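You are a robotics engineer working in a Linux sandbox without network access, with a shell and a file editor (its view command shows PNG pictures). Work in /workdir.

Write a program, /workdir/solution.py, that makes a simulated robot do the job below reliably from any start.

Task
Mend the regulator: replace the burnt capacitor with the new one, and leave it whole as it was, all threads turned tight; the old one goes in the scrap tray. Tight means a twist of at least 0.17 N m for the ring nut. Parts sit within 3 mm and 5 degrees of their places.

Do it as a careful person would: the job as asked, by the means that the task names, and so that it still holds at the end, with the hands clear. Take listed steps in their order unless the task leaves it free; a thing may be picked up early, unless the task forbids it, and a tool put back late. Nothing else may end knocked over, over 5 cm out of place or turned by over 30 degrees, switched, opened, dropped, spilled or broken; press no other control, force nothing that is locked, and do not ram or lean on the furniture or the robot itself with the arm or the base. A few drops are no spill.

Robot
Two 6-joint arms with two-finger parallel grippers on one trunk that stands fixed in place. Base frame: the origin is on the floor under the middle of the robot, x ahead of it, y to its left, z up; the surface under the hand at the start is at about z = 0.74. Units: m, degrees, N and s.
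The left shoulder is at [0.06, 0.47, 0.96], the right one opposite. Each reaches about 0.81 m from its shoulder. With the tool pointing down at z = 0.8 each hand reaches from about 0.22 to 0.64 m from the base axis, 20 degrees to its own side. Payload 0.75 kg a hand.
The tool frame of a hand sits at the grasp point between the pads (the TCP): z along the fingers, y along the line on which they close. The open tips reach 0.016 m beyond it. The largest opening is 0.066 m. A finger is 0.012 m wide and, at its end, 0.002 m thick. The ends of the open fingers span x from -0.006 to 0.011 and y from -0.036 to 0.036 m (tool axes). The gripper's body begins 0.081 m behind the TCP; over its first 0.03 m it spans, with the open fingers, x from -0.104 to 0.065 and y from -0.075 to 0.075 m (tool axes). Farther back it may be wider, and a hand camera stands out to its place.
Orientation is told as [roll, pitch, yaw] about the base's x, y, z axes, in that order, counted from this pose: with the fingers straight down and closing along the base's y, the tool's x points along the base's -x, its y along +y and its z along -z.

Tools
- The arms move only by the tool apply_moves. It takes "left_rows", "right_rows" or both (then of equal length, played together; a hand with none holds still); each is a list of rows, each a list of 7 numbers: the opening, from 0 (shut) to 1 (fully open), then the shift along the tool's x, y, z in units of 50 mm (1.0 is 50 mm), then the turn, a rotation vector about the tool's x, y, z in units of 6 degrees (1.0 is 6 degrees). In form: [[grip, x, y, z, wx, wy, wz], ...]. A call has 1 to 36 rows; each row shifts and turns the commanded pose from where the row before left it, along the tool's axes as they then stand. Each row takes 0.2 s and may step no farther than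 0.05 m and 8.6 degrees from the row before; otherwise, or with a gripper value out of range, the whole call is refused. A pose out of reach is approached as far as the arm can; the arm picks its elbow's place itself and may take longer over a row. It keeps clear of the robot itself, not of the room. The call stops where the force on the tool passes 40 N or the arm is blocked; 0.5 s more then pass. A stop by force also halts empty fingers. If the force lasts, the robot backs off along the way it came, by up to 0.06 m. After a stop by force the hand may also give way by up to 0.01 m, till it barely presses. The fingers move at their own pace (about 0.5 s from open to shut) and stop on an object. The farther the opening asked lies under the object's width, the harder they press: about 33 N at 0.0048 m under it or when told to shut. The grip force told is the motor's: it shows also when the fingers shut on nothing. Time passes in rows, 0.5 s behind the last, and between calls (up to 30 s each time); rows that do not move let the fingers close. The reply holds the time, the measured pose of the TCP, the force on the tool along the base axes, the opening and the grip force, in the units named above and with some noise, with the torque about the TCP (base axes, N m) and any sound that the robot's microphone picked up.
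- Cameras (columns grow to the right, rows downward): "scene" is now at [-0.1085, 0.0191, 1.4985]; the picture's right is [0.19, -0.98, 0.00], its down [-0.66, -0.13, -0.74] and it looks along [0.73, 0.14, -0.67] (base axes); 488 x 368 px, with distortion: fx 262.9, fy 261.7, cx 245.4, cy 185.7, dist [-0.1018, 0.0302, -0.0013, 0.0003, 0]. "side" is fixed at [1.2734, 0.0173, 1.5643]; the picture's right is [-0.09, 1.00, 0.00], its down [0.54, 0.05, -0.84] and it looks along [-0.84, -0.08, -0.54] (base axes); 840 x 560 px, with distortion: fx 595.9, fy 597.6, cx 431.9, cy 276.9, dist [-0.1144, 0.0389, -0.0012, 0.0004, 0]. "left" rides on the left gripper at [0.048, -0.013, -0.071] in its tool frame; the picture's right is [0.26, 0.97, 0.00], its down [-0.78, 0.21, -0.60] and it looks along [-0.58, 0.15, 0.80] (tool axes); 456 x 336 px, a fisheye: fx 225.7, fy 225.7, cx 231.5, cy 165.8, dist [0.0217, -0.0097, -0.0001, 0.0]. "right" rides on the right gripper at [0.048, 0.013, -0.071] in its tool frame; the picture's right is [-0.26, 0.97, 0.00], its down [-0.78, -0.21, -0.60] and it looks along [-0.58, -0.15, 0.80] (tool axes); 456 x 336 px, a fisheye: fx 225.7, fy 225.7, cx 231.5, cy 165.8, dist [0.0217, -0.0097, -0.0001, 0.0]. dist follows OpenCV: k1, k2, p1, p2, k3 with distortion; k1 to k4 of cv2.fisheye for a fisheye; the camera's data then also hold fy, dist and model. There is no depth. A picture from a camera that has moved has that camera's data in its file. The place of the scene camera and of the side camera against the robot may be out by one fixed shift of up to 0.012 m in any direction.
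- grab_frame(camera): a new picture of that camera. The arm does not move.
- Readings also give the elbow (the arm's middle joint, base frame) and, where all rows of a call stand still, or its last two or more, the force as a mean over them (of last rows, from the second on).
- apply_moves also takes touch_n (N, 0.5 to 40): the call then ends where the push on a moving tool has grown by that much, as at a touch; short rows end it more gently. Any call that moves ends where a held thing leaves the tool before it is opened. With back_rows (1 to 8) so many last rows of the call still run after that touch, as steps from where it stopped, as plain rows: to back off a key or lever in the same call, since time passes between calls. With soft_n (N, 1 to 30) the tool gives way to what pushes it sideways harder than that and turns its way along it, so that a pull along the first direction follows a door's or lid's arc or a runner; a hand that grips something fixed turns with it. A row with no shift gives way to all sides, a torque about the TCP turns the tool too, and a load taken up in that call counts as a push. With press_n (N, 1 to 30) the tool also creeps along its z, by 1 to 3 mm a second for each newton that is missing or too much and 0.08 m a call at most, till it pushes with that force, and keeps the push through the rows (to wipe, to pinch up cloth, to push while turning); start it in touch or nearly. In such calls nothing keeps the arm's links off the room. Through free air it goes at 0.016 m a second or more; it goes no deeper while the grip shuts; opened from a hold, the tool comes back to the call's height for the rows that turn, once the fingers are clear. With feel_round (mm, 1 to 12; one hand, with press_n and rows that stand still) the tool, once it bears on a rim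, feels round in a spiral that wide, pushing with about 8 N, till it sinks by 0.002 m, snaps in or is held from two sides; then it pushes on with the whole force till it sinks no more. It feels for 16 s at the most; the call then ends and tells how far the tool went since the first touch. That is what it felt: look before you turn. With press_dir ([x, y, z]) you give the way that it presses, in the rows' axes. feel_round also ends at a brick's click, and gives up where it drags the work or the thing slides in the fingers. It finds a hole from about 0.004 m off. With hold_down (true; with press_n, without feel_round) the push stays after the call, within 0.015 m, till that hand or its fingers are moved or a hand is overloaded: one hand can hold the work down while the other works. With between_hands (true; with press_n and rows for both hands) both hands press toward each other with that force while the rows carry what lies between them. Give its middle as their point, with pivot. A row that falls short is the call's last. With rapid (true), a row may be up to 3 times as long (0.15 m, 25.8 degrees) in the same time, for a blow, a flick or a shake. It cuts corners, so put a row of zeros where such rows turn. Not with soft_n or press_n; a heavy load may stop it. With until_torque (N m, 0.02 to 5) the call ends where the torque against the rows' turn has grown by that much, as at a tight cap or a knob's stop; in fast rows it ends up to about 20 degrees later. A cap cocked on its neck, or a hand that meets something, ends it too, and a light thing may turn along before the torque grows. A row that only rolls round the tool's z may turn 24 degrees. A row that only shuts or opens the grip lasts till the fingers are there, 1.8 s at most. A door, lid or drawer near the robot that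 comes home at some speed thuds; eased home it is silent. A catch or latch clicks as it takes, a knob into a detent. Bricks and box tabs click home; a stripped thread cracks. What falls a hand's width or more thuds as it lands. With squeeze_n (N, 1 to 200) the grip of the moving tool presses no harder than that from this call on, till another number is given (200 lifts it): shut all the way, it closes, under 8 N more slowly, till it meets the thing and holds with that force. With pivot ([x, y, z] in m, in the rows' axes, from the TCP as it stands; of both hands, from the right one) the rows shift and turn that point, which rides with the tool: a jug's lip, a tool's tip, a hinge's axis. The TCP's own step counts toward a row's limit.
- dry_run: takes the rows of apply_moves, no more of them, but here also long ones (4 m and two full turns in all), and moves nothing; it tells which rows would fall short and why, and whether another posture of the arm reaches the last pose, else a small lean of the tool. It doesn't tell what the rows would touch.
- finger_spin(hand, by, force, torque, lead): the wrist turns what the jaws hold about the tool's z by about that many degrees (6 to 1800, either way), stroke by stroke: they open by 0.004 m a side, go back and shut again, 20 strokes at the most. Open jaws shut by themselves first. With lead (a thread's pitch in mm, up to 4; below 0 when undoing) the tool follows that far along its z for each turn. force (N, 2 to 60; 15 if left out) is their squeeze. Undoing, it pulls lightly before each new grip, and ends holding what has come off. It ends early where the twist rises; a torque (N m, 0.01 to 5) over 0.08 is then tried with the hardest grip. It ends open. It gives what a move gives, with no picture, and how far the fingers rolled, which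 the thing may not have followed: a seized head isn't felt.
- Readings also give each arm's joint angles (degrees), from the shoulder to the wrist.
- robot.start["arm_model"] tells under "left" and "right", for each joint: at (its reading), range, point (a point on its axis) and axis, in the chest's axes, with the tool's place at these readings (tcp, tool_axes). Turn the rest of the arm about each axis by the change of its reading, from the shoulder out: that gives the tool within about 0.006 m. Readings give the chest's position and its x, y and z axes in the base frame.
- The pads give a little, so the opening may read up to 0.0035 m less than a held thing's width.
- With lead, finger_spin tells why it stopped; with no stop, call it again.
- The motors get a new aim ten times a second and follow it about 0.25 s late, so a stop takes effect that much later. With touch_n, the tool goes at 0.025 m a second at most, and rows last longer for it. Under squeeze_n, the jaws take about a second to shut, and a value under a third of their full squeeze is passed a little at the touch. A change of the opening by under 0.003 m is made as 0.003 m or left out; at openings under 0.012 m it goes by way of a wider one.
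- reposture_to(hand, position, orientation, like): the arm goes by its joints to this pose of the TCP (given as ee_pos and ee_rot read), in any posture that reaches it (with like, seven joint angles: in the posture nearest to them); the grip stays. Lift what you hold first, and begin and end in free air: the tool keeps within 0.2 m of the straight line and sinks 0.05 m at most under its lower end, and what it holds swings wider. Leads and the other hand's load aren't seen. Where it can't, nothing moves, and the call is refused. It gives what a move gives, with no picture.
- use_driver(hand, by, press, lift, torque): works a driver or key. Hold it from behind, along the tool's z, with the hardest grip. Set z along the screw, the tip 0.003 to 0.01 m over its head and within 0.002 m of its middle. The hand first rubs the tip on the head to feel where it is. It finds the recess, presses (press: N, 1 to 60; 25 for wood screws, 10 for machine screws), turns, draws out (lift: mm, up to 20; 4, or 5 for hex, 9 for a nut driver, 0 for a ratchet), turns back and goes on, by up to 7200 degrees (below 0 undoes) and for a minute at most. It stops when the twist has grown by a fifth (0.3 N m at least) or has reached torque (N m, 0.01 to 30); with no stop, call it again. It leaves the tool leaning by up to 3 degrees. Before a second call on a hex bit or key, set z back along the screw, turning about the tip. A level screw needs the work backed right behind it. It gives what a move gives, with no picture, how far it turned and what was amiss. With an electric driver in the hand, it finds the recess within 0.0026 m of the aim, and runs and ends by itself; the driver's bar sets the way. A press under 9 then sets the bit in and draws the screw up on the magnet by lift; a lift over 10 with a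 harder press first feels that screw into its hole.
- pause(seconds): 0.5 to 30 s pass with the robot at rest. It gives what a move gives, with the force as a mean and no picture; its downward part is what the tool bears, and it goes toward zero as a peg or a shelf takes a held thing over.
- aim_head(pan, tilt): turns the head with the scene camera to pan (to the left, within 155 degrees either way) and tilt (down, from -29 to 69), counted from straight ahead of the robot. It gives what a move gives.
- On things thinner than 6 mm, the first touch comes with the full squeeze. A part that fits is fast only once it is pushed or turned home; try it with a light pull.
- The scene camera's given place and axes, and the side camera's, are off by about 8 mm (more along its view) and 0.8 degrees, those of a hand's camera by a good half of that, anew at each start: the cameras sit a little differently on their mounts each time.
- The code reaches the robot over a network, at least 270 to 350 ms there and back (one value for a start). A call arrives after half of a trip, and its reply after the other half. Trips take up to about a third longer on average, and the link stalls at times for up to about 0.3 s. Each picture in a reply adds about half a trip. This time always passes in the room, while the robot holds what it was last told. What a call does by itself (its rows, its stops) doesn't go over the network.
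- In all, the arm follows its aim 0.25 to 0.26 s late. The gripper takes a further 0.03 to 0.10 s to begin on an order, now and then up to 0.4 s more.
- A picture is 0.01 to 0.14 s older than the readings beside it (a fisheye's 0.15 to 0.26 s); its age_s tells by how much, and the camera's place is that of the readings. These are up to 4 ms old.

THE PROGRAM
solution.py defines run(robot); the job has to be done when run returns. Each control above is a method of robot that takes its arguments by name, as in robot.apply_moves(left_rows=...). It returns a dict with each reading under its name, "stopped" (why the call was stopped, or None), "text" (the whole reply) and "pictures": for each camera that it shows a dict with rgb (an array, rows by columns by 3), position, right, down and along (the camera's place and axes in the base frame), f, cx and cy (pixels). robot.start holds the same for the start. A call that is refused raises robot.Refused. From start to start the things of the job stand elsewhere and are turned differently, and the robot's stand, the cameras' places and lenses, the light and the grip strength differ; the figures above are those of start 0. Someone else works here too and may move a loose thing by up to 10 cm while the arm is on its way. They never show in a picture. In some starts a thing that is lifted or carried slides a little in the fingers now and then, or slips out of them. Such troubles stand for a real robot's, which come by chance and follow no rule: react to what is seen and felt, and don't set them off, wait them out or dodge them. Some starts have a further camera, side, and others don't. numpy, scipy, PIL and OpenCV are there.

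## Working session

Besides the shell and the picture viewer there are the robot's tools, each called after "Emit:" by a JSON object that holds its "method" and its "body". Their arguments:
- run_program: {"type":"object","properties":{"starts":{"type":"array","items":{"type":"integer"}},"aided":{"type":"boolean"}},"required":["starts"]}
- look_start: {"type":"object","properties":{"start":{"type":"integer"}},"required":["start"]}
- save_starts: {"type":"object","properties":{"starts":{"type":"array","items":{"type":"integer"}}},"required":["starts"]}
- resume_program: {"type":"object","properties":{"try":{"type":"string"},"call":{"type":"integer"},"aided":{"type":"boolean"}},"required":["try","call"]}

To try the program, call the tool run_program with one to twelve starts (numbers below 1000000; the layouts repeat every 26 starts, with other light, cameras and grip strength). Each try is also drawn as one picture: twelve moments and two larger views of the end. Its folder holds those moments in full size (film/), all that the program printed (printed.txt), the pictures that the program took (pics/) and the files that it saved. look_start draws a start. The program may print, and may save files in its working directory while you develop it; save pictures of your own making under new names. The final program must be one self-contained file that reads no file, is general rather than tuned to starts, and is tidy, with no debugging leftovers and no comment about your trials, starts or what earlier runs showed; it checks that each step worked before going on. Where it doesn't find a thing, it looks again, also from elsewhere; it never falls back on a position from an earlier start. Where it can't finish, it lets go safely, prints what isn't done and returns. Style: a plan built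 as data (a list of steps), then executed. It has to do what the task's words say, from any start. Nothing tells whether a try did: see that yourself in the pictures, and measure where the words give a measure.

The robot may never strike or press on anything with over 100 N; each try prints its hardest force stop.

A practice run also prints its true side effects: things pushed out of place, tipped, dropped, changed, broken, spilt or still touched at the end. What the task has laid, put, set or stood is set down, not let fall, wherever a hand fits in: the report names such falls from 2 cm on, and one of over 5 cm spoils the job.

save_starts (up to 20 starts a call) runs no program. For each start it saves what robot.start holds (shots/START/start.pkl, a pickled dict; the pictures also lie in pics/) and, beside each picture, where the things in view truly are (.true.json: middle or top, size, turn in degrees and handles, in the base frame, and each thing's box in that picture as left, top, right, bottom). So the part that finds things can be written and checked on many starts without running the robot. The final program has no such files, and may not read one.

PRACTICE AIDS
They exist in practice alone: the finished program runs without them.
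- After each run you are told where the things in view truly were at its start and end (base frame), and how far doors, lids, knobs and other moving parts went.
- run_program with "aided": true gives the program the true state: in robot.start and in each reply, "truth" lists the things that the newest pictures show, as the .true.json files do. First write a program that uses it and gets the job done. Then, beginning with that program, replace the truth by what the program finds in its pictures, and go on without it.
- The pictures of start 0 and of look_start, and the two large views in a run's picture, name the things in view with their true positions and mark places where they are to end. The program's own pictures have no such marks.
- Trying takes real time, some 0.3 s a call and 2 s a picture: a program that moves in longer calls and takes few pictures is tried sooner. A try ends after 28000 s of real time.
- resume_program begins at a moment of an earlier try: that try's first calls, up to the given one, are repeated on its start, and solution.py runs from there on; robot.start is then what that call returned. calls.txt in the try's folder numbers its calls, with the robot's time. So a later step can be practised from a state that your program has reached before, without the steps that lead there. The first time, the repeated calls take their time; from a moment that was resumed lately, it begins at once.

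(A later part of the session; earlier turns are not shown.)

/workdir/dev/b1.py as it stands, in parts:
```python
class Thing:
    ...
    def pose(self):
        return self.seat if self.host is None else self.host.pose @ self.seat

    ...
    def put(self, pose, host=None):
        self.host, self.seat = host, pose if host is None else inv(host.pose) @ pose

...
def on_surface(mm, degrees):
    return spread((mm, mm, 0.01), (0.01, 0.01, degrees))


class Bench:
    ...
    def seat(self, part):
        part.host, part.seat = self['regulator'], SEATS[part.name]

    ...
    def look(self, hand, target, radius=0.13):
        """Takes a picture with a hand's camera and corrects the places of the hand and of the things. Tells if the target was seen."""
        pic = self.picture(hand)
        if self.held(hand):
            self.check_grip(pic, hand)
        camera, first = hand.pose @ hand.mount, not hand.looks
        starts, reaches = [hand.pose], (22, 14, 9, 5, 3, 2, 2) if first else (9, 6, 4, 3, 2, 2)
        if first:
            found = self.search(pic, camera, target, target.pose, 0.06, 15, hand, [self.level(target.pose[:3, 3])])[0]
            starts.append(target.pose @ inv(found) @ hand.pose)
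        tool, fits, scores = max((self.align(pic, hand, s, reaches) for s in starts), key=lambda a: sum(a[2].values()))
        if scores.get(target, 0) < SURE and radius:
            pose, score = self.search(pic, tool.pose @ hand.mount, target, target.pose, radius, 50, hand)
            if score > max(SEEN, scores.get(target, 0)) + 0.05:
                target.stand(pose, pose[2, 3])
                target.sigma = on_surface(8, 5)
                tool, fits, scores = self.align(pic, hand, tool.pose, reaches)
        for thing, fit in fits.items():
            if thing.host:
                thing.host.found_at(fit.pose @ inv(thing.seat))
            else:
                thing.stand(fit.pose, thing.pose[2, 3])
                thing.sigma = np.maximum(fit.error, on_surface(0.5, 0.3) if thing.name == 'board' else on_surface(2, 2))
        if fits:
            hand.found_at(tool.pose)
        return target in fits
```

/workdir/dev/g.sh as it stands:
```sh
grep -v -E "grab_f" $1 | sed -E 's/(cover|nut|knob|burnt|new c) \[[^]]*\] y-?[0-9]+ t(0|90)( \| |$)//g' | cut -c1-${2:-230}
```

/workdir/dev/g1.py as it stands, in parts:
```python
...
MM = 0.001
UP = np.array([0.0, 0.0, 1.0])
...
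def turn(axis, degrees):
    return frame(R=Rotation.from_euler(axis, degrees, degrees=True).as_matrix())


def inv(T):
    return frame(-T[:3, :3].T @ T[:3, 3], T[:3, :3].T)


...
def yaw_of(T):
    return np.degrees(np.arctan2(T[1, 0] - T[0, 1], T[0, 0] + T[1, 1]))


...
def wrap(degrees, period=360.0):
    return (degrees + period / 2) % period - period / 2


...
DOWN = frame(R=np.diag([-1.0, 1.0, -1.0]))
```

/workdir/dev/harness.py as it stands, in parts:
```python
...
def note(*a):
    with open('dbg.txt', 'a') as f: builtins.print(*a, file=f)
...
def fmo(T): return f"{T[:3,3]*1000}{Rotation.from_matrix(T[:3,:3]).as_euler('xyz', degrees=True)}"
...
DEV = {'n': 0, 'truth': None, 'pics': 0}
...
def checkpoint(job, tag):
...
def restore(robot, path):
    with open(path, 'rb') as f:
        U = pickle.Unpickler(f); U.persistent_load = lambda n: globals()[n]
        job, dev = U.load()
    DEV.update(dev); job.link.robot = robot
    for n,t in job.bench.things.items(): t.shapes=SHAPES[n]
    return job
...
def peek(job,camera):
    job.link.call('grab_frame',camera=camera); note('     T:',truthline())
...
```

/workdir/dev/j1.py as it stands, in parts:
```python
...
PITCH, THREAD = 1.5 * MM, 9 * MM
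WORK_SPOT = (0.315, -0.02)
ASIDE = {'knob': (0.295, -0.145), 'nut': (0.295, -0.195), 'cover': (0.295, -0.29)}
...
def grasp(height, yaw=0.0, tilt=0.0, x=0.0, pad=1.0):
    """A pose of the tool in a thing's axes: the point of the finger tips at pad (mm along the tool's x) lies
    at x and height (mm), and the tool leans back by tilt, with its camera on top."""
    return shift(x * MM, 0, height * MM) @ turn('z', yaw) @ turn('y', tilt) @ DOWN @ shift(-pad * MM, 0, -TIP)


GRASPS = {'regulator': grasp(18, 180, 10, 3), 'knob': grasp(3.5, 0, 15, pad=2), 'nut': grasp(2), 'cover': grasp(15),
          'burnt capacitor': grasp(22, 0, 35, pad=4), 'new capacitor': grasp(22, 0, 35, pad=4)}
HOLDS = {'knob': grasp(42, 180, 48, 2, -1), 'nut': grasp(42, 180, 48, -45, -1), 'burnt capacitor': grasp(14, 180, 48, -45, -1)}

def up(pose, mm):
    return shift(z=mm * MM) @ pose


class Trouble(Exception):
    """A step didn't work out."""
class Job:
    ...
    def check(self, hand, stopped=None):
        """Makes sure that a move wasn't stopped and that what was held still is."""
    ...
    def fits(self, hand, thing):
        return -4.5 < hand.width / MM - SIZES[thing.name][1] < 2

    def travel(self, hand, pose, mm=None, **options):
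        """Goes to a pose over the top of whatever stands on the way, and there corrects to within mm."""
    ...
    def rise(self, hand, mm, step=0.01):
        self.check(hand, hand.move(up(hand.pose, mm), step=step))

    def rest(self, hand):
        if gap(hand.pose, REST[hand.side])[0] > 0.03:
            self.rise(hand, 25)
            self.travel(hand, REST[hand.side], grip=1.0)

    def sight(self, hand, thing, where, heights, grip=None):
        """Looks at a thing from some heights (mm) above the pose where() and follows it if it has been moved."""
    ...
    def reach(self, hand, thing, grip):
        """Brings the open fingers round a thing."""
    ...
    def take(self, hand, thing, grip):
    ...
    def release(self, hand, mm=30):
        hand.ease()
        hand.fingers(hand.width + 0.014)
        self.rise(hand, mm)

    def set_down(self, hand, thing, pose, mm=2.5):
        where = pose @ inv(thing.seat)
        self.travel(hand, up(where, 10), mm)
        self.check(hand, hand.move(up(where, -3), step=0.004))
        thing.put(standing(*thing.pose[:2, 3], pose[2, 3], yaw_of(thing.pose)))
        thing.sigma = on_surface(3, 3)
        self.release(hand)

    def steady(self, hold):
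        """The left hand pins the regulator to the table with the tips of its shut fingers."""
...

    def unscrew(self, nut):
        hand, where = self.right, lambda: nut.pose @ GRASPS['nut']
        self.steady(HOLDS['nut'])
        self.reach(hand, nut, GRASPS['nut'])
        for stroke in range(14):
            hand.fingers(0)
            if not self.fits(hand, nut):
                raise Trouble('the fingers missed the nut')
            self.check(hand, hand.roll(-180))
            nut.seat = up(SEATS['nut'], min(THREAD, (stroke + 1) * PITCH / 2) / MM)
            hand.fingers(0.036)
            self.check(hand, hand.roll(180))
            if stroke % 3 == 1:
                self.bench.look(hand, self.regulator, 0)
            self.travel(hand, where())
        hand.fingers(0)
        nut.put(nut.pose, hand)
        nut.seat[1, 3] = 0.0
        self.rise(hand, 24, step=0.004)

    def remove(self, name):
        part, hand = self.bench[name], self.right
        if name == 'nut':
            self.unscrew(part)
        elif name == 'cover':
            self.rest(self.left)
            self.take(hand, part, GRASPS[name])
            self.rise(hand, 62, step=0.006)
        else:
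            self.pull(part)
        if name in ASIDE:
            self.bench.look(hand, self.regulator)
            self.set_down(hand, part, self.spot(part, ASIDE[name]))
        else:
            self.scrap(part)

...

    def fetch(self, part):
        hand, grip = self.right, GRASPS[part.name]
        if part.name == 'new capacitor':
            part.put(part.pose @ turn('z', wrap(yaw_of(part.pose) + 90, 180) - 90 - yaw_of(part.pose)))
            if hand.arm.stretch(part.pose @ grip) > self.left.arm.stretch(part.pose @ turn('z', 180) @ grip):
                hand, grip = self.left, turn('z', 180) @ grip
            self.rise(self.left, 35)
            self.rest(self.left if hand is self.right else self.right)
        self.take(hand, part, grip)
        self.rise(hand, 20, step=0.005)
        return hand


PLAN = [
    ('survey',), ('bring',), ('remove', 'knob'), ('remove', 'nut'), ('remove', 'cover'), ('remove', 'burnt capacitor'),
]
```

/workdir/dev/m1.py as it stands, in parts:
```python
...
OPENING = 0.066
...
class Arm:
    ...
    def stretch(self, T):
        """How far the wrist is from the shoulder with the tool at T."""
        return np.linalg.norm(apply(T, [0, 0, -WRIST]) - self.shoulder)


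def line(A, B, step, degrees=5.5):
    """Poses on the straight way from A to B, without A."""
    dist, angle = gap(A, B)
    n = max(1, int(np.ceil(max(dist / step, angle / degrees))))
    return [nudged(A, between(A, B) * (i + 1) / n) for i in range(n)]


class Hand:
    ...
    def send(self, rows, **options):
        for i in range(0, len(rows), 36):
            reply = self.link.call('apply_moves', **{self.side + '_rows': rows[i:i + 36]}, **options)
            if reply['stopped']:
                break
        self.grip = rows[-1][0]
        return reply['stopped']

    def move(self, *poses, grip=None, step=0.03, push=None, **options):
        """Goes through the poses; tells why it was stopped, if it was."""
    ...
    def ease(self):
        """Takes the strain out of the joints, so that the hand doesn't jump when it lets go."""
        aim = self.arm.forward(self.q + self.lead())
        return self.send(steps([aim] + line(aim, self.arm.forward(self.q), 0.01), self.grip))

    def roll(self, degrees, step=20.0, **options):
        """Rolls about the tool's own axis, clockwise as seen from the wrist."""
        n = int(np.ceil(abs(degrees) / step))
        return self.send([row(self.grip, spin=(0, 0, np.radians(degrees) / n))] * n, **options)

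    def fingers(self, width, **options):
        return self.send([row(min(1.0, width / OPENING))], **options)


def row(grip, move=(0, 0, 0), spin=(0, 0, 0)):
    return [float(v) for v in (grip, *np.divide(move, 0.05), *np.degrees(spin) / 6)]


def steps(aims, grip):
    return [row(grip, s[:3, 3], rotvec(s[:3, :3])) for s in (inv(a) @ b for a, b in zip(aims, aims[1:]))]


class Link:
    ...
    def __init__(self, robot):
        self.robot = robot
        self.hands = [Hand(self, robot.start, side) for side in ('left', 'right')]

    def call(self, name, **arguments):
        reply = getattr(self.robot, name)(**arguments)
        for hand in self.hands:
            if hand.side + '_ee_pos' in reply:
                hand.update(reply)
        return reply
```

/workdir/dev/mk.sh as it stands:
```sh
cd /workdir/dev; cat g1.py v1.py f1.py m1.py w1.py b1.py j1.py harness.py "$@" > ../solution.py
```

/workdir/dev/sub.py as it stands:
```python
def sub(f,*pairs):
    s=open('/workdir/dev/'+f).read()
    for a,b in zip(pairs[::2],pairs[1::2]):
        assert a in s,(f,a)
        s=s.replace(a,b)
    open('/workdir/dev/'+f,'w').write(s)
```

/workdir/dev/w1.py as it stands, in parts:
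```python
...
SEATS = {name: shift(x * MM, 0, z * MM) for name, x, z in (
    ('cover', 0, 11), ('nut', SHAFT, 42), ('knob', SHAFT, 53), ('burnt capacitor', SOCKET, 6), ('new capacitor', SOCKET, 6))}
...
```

```bash
cd /workdir; cat > dev/x1.py <<'EOF'
def run(robot):
    j=restore(robot,'/workdir/runs/025_start0/ck_362_nearly.pkl'); L,R=j.left,j.right; b=j.bench
    part=b['nut']; hand=R
    for k in range(8,11):
        hand.roll(180)
        part.seat=up(SEATS['nut'],max(0,9-0.75*(k+2)))
        hand.ease(); hand.fingers(0.036); hand.roll(-180)
        hand.move(part.pose@turn('z',178)@GRASPS['nut']); hand.fingers(0)
    peek(j,'left'); note([t for t in DEV['truth'] if 'nut' in t['name']])
    checkpoint(j,'last')
    for k in range(22):
        hand.send([row(0,spin=(0,0,np.radians(4)))]*2+[row(0)]*3); peek(j,'left')
    note([t for t in DEV['truth'] if 'nut' in t['name']])
    note(DEV['text'])
EOF
sh dev/mk.sh x1.py
```

```text
(no output)
```

Emit:
{"method": "resume_program", "body": {"try": "025_start0", "call": 362, "aided": true}}

```text
start 0: the program ran to its end; ended at 740 s after 63 calls; force stops 0; side effects: regulator base was pushed out of place; regulator cover is still touched; picture: runs/026_start0/film.png
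truly, at the start (base frame, m): regulator cover middle [0.442, 0.215, 0.79], turned -90.0 degrees; new capacitor middle [0.427, 0.075, 0.781], turned -90.0 degrees; ring nut middle [0.442, 0.185, 0.81], turned -90.0 degrees; speed knob middle [0.442, 0.185, 0.825], turned -90.0 degrees; scrap tray top [0.442, -0.02, 0.768], turned -90.0 degrees; scrap tray middle [0.442, -0.02, 0.776], turned -90.0 degrees; regulator base middle [0.442, 0.215, 0.795], turned -90.0 degrees; brown job board middle [0.527, 0.215, 0.755], turned -90.0 degrees
truly, at the end (base frame, m): regulator cover middle [0.309, -0.001, 0.766], turned -96.0 degrees; ring nut middle [0.305, -0.031, 0.786], turned -13.0 degrees; speed knob middle [0.295, -0.139, 0.748], turned -94.0 degrees; burnt capacitor middle [0.434, -0.031, 0.777], turned -118.0 degrees; scrap tray top [0.442, -0.02, 0.768], turned -90.0 degrees; regulator base middle [0.309, -0.001, 0.771], turned -96.0 degrees; scrap tray middle [0.442, -0.02, 0.776], turned -90.0 degrees; brown job board middle [0.527, 0.215, 0.755], turned -90.0 degrees
```

```bash
cd /workdir; sh dev/g.sh runs/026*/dbg.txt 600 | sed -E 's/cover seat[^|]*\| new c seat[^|]*\|//' | grep -v -E " R[123] "
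```

```text
#363 apply_ t=660.0 R9 [315.9 -54.3 802.6][ -0.2  -0.2 -90.2] F[-1.3 -1.1  2.9] T[-11  -3  10] w23.5 g33   
#366 apply_ t=665.1 R9 [317.7 -51.5 804.8][-0.3 -0.2 88.9] F[-3.2 -7.2 -0.9] T[ 30 -16   0] w35.4 g0   
#367 apply_ t=666.8 R4 [315.2 -54.1 800.9][ 0.1  0.  89. ] F[1.7 2.2 2.9] T[-38   6   2] w35.4 g0   
#369 apply_ t=670.7 R9 [313.4 -52.2 799.9][ -0.1   0.1 -90. ] F[-1.6 -1.6  2.5] T[-15  -1   9] w23.5 g33   
#372 apply_ t=675.6 R9 [313.4 -54.3 799.5][ 0.1  0.3 88.9] F[-0.9 -1.2 -0.1] T[-9  2  0] w36.6 g0   
#373 apply_ t=677.3 R4 [314.5 -53.6 799.3][ 0.  -0.1 89.3] F[-3.8 -5.5  1.2] T[  3 -11   3] w36.6 g0   
#375 apply_ t=681.1 R9 [314.1 -54.3 799.2][ -0.5  -0.3 -89.1] F[-4.8 -7.8 -0.3] T[15 13 21] w23.5 g33   
#378 apply_ t=686.0 R9 [315.7 -54.3 799.3][ 0.2  0.  88.8] F[-1.9 -3.5  1.4] T[ 1 -9  2] w36.6 g0   
#379 apply_ t=687.6 R4 [316.3 -52.6 800. ][-0.1  0.1 88.7] F[ -4.3 -10.    2.8] T[32 -1 -3] w36.6 g0   
     T: cover seat[0 0 0] y0 t0 | nut seat[0 0 0] y166 t0 | regul [309 -23 740] y-89 t0
[{'name': 'ring nut', 'centre': [0.31, -0.053, 0.786], 'size': [0.025, 0.025, 0.009], 'yaw': 77.0, 'tilt': 0, 'foot_top_z': [0.782, 0.791]}]
== checkpoint 381 last
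#382 apply_ t=691.1 R5 [316.4 -52.4 800. ][-0.1  0.1 82. ] F[-2.6 -6.6  2.3] T[ 19 -16  11] w23.5 g33   
     T: cover seat[-1  0  0] y0 t0 | nut seat[0 0 0] y159 t0 | regul [309 -23 740] y-89 t0
#384 apply_ t=693.4 R5 [316.5 -52.4 799.9][-0.1  0.1 73.9] F[ 0.  -2.6  2.6] T[-5 -2 14] w23.5 g34   
     T: cover seat[-1  0  0] y0 t0 | nut seat[0 0 0] y151 t0 | regul [309 -23 740] y-89 t0
#386 apply_ t=695.7 R5 [316.7 -52.4 799.9][-0.1  0.1 66.4] F[ 0.3 -1.4  2.6] T[-21  -5  21] w23.5 g34   
     T: cover seat[-1  0  0] y0 t0 | nut seat[ 0 -1  0] y143 t0 | regul [309 -23 740] y-89 t0
#388 apply_ t=698.0 R5 [317.2 -52.5 799.9][-0.1  0.  58.3] F[-3.2 -7.8  2.9] T[ 21 -11  19] w23.5 g33   
     T: cover seat[-1  0  0] y0 t0 | nut seat[ 0 -1  0] y135 t0 | regul [309 -23 740] y-89 t0
#390 apply_ t=700.2 R5 [317.  -52.5 799.9][-0.2  0.  50.3] F[-3.  -7.2  2.5] T[ 26 -13  20] w23.5 g33   
     T: cover seat[0 0 0] y0 t0 | nut seat[0 0 0] y128 t0 | regul [309 -22 740] y-90 t0
#392 apply_ t=702.5 R5 [317.  -52.5 799.8][-0.2  0.  42.8] F[-2.7 -6.8  2.8] T[ 17 -14  30] w23.5 g33   
     T: cover seat[0 0 0] y0 t0 | nut seat[0 0 0] y121 t0 | regul [309 -22 740] y-90 t0
#394 apply_ t=704.8 R5 [317.2 -52.5 799.8][-0.3 -0.1 35. ] F[3.8 5.5 4.5] T[-48  11  33] w23.7 g33   
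     T: cover seat[0 0 0] y0 t0 | nut seat[ 0 -1  0] y114 t0 | regul [309 -22 740] y-90 t0
#396 apply_ t=707.1 R5 [317.3 -52.7 799.8][-0.3 -0.2 26.8] F[2.  3.2 2.3] T[-24   5  26] w23.7 g33   
     T: cover seat[0 0 0] y-1 t0 | nut seat[ 0 -1  0] y107 t0 | regul [309 -22 740] y-90 t0
#398 apply_ t=709.3 R5 [317.3 -52.9 799.7][-0.3 -0.2 18.8] F[1.7 2.9 2.9] T[-18   4  34] w23.7 g34   
     T: cover seat[0 1 0] y0 t0 | nut seat[0 1 0] y101 t0 | regul [308 -22 740] y-91 t0
#400 apply_ t=711.6 R5 [317.1 -53.  799.7][-0.3 -0.2 11.2] F[-0.4 -2.8  0.7] T[ 25 -10  38] w23.7 g33   
     T: cover seat[0 0 0] y0 t0 | nut seat[0 1 0] y94 t0 | regul [308 -22 740] y-91 t0
#402 apply_ t=713.9 R5 [315.7 -52.4 799.7][-0.4 -0.2  2.5] F[ -6.4 -11.5   2.7] T[ 46 -26  33] w23.7 g32   
     T: cover seat[0 0 0] y-1 t0 | nut seat[0 0 0] y89 t0 | regul [307 -21 740] y-92 t0
#404 apply_ t=716.2 R5 [316.5 -52.7 799.5][-0.3 -0.2 -5. ] F[1.3 2.6 4.4] T[-49  11  33] w23.7 g32   
     T: cover seat[0 0 0] y0 t0 | nut seat[0 0 0] y89 t0 | regul [307 -21 740] y-93 t0
#406 apply_ t=718.5 R5 [317.5 -53.6 799.6][ -0.2  -0.2 -13.8] F[4.4 4.7 5.6] T[-48  13  28] w23.7 g33   
     T: cover seat[-1  0  0] y0 t0 | nut seat[-1  0  0] y88 t0 | regul [307 -21 740] y-93 t0
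#408 apply_ t=720.8 R5 [317.9 -54.1 799.5][ -0.2  -0.2 -20.7] F[-0.2 -3.7  4.6] T[-24  -7  41] w23.5 g33   
     T: cover seat[0 0 0] y-1 t0 | nut seat[0 0 0] y87 t0 | regul [307 -20 740] y-93 t0
#410 apply_ t=723.1 R5 [317.6 -54.3 799.4][ -0.3  -0.2 -28.9] F[-1.1 -4.   5.1] T[-23  -5  39] w23.5 g33   
     T: cover seat[0 0 0] y0 t0 | nut seat[0 1 0] y87 t0 | regul [306 -19 740] y-95 t0
#412 apply_ t=725.4 R5 [317.8 -55.8 799.2][ -0.6  -0.2 -37.3] F[-3.5 -7.1  3.9] T[ -9 -14  30] w23.2 g32   
     T: cover seat[0 0 0] y0 t0 | nut seat[0 1 0] y86 t0 | regul [306 -18 740] y-95 t0
#414 apply_ t=727.7 R5 [316.  -54.9 799.5][ -0.5  -0.5 -45. ] F[-1.1 -3.9  4.6] T[-25  20  29] w23.5 g33   
     T: cover seat[0 0 0] y0 t0 | nut seat[0 1 0] y85 t0 | regul [306 -17 740] y-95 t0
#416 apply_ t=730.0 R5 [315.2 -54.  799.3][ -0.4  -0.6 -52.6] F[-0.4 -2.6  6.4] T[-42  33  36] w23.5 g34   
     T: cover seat[0 1 0] y-1 t0 | nut seat[0 0 0] y83 t0 | regul [306 -15 740] y-96 t0
#418 apply_ t=732.3 R5 [315.4 -54.2 799.2][ -0.4  -0.4 -61.7] F[-0.2 -1.4  4.8] T[-28  25  20] w23.0 g33   
     T: cover seat[0 0 0] y0 t0 | nut seat[0 1 0] y84 t0 | regul [307 -13 740] y-97 t0
#420 apply_ t=734.5 R5 [317.  -54.9 799.4][ -0.3  -0.4 -70.5] F[-3.2 -7.1  5.6] T[-34  28  10] w20.0 g34   
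     T: cover seat[0 0 0] y-1 t0 | nut seat[ 0 -1  0] y83 t0 | regul [309  -9 740] y-96 t0
#422 apply_ t=736.7 R5 [318.2 -55.1 799. ][ -0.1  -0.4 -79. ] F[2.3 4.9 2.3] T[-16  17  -3] w0.0 g23  STOP stopped in row 3 (right hand): the held thing left the tool; the commanded pose is now the measured  ['stopped in row 3 (right hand): the held thing left the tool; the commanded pose is now the measured one']
     T: cover seat[0 0 0] y0 t0 | nut seat[-1  0  0] y83 t0 | regul [309  -2 740] y-97 t0
#424 apply_ t=739.0 R5 [317.9 -55.5 799. ][ -0.1  -0.5 -86.8] F[3.6 4.1 0.9] T[-22  25  -2] w0.0 g23   
     T: cover seat[0 0 0] y0 t0 | nut seat[ 0 -1  0] y83 t0 | regul [309  -1 740] y-96 t0
[{'name': 'ring nut', 'centre': [0.305, -0.031, 0.786], 'size': [0.025, 0.025, 0.009], 'yaw': -13.0, 'tilt': 0, 'foot_top_z': [0.782, 0.791]}]
taken
```

```bash
cd /workdir; python - <<'EOF'
import sys; sys.path.insert(0,'dev')
from sub import sub
sub('m1.py',"""    def roll(self, degrees, step=20.0, **options):
        \"\"\"Rolls about the tool's own axis, clockwise as seen from the wrist.\"\"\"
        n = int(np.ceil(abs(degrees) / step))
        return self.send([row(self.grip, spin=(0, 0, np.radians(degrees) / n))] * n, **options)
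""","""    def roll(self, degrees, **options):
        \"\"\"Rolls about the tool's own axis, clockwise as seen from the wrist.\"\"\"
        return self.send(rolling(self.grip, degrees), **options)

    def regrip(self, pose, degrees, width):
        \"\"\"Opens the fingers, rolls by some degrees to a pose, and shuts them again.\"\"\"
        grip = width / OPENING
        rows = self.rows(line(self.pose, pose @ turn('z', -degrees), 0.03), grip, None)[0]
        return self.send([row(grip)] + rows + rolling(grip, degrees) + [row(grip)] * 2 + [row(0)])
""",
"""def steps(aims, grip):""","""def rolling(grip, degrees):
    n = int(abs(degrees) / 23) + 1
    return [row(grip, spin=(0, 0, np.radians(degrees) / n))] * n


def steps(aims, grip):""",
"""        self.robot = robot
""","""        self.robot, self.heard = robot, ''
""",
"""        for hand in self.hands:
            if hand.side""","""        self.heard = ' '.join(line for line in reply['text'].splitlines() if line.startswith('heard'))
        for hand in self.hands:
            if hand.side""")
s=open('dev/j1.py').read()
i=s.index("    def unscrew(self, nut):"); k=s.index("    def remove(self, name):")
s=s[:i]+'''    def grip_nut(self, nut, yaw):
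        """Takes a new grip on the nut, with the hand at a yaw against the regulator."""
        hand = self.right
        now = wrap(yaw_of(inv(nut.pose) @ hand.pose @ DOWN) - 90) + 90
        self.check(hand, hand.regrip(nut.pose @ turn('z', yaw) @ GRASPS['nut'], now - yaw, 0.037))
        if not self.fits(hand, nut):
            raise Trouble('the fingers missed the nut')

    def unscrew(self, nut):
        hand = self.right
        self.steady(HOLDS['nut'])
        self.reach(hand, nut, GRASPS['nut'])
        for stroke in range(14):
            if stroke % 3 == 2:
                self.bench.look(hand, self.regulator, 0)
            self.grip_nut(nut, 0)
            self.check(hand, hand.roll(-180))
            nut.seat = up(SEATS['nut'], min(THREAD, (stroke + 1) * PITCH / 2) / MM)
        self.grip_nut(nut, 0)
        nut.put(nut.pose, hand)
        nut.seat[1, 3] = 0.0
        self.rise(hand, 24, step=0.004)

    def screw(self, nut):
        """Runs the nut down in half turns, then tightens it."""
        hand, idle = self.right, []
        for stroke in range(20):
            snug = hand.roll(175, until_torque=0.08)
            nut.seat = up(SEATS['nut'], max(0, THREAD - (stroke + 1) * PITCH / 2) / MM)
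            if not snug:
                idle.append(hand.torque[2])
            if stroke % 3 == 2 or snug:
                self.bench.look(hand, self.regulator, 0)
            self.grip_nut(nut, 175)
            if snug:
                if self.tighten(np.clip(np.median(idle + [0.05]), 0.03, 0.08)):
                    return
                self.grip_nut(nut, 175)
        raise Trouble('the nut does not come tight')

    def tighten(self, friction):
        """Turns on in small steps till the twist is well above what is asked, or the fingers slip. Tells if it is tight."""
        hand, twists = self.right, []
        for _ in range(9):
            self.check(hand, hand.roll(7))
            twists.append(hand.torque[2] - friction)
            if len(twists) > 2 and np.mean(twists[-3:]) > TIGHT + 0.08:
                return True
        return np.mean(twists[-5:]) > TIGHT + 0.01

'''+s[k:]
i=s.index("    def fetch(self, part):")
s=s[:i]+'''    def fetch(self, part):
        hand, grip = self.right, GRASPS[part.name]
        if part.name == 'new capacitor':
            if hand.arm.stretch(part.pose @ grip) > self.left.arm.stretch(part.pose @ turn('z', 180) @ grip):
                hand, grip = self.left, turn('z', 180) @ grip
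            self.rise(self.left, 35)
            self.rest(self.left if hand is self.right else self.right)
        self.take(hand, part, grip)
        self.rise(hand, 20, step=0.005)
        return hand

    def height(self, part):
        """How far (mm) a held part is above its seat."""
        return (part.pose[2, 3] - (self.regulator.pose @ SEATS[part.name])[2, 3]) / MM

    def press(self, hand, where, forces, mm=0.0):
        """Pushes down toward a pose with rising force, and tells if something snapped home."""
        for force in forces:
            goal = where()
            goal[2, 3] = max(goal[2, 3] + mm * MM, hand.pose[2, 3] - 0.008)
            self.check(hand, hand.move(goal, step=0.002, push=-force * UP))
            if 'snap' in self.link.heard:
                return True
        return False

    def refit(self, name):
        part, hand = self.bench[name], self.right
        where = lambda yaw=0: self.regulator.pose @ SEATS[name] @ turn('z', yaw) @ inv(part.seat)
        if name == 'nut':
            self.steady(HOLDS['nut'])
        elif name == 'cover':
            self.sight(self.left, self.regulator, lambda: self.regulator.pose @ WATCH, (0,), grip=1.0)
        hand = self.fetch(part)
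        if name == 'cover':
            for height in (45, 30):
                self.travel(hand, up(where(), height))
                self.bench.look(self.left, self.regulator)
        else:
            self.sight(hand, self.regulator, where, (LANDING[name] + 45, LANDING[name] + 15))
        if name == 'nut':
            hand.roll(-175)
            self.bench.look(hand, self.regulator)
            self.travel(hand, up(where(175), 25), 1.5)
            self.travel(hand, up(where(175), 14), 1.0, step=0.003)
            self.press(hand, lambda: where(175), (2,), 9)
            self.bench.seat(part)
            self.screw(part)
        else:
            self.travel(hand, up(where(), LANDING[name] + 5), 0.8, step=0.003)
            self.press(hand, where, (2, 6, 11, 16) if name != 'cover' else (2, 3, 5))
            self.bench.seat(part)
        self.release(hand, 45)
        self.bench.look(hand, self.regulator)

    def replace(self):
        hand, thing = self.left, self.regulator
        self.rest(self.right)
        self.rise(hand, 35)
        self.take(hand, thing, GRASPS['regulator'])
        self.rise(hand, 15)
        self.sight(hand, self.bench['board'], lambda: self.home[0] @ inv(thing.seat), (25,))
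        self.set_down(hand, thing, self.home[0], 1.0)
        self.bench.look(hand, thing)
        self.rest(hand)


PLAN = [
    ('survey',), ('bring',), ('remove', 'knob'), ('remove', 'nut'), ('remove', 'cover'), ('remove', 'burnt capacitor'),
    ('refit', 'new capacitor'), ('refit', 'cover'), ('refit', 'nut'), ('refit', 'knob'), ('replace',),
]
'''
s=s.replace("WORK_SPOT =","TIGHT = 0.17\nLANDING = {'new capacitor': 5, 'cover': 20, 'nut': 15, 'knob': 9}\nWORK_SPOT =")
s=s.replace("\n\n\ndef up(pose","\nWATCH = grasp(60, 180, 55, -95, -1)\n\n\ndef up(pose")
open('dev/j1.py','w').write(s)
sub('b1.py',"""thing.sigma = np.maximum(fit.error, on_surface(0.5, 0.3) if thing.name == 'board' else on_surface(2, 2))""",
"""thing.sigma = np.maximum(fit.error, on_surface(*{'board': (0.5, 0.3), 'knob': (2, 8)}.get(thing.name, (2, 2))))""")
EOF
cat > dev/x1.py <<'EOF'
def run(robot):
    j=restore(robot,'/workdir/runs/025_start0/ck_362_nearly.pkl'); L,R=j.left,j.right; b=j.bench
    part=b['nut']; hand=R; j.link.heard=''
    global THREAD; THREAD=2.25*MM
    j.screw(part); j.release(hand,45); b.look(hand,j.regulator); DEV.pop('pic',None); checkpoint(j,'tight')
    part=b['knob']; name='knob'
    where = lambda yaw=0: j.regulator.pose @ SEATS[name] @ turn('z', yaw) @ inv(part.seat)
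    rel=lambda: note('   at',fmo(inv(j.regulator.pose@SEATS[part.name])@part.pose))
    j.fetch(part); j.sight(hand,j.regulator,where,(54,24)); rel(); DEV.pop('pic',None); checkpoint(j,'hover')
    j.travel(hand, up(where(), 14), 0.8, step=0.003); rel(); peek(j,'left')
    for f in (2,6,11,16):
        s=j.press(hand,where,(f,)); rel(); peek(j,'left')
        if s: break
    b.seat(part); j.release(hand,45); b.look(hand,j.regulator); DEV.pop('pic',None); checkpoint(j,'knob')
    j.replace()
EOF
sh dev/mk.sh x1.py
```

```text
(no output)
```

Emit:
{"method": "resume_program", "body": {"try": "025_start0", "call": 362, "aided": true}}

```text
start 0: the program ran to its end; ended at 852 s after 107 calls; force stops 0; side effects: none; picture: runs/027_start0/film.png
truly, at the start (base frame, m): regulator cover middle [0.442, 0.215, 0.79], turned -90.0 degrees; new capacitor middle [0.427, 0.075, 0.781], turned -90.0 degrees; ring nut middle [0.442, 0.185, 0.81], turned -90.0 degrees; speed knob middle [0.442, 0.185, 0.825], turned -90.0 degrees; scrap tray top [0.442, -0.02, 0.768], turned -90.0 degrees; scrap tray middle [0.442, -0.02, 0.776], turned -90.0 degrees; regulator base middle [0.442, 0.215, 0.795], turned -90.0 degrees; brown job board middle [0.527, 0.215, 0.755], turned -90.0 degrees
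truly, at the end (base frame, m): regulator cover middle [0.445, 0.218, 0.79], turned -89.0 degrees; speed knob middle [0.445, 0.188, 0.825], turned -93.0 degrees; burnt capacitor middle [0.434, -0.031, 0.777], turned -113.0 degrees; scrap tray top [0.442, -0.02, 0.768], turned -90.0 degrees; regulator base middle [0.445, 0.218, 0.795], turned -89.0 degrees; brown job board middle [0.527, 0.215, 0.755], turned -90.0 degrees; scrap tray middle [0.442, -0.02, 0.776], turned -90.0 degrees
```

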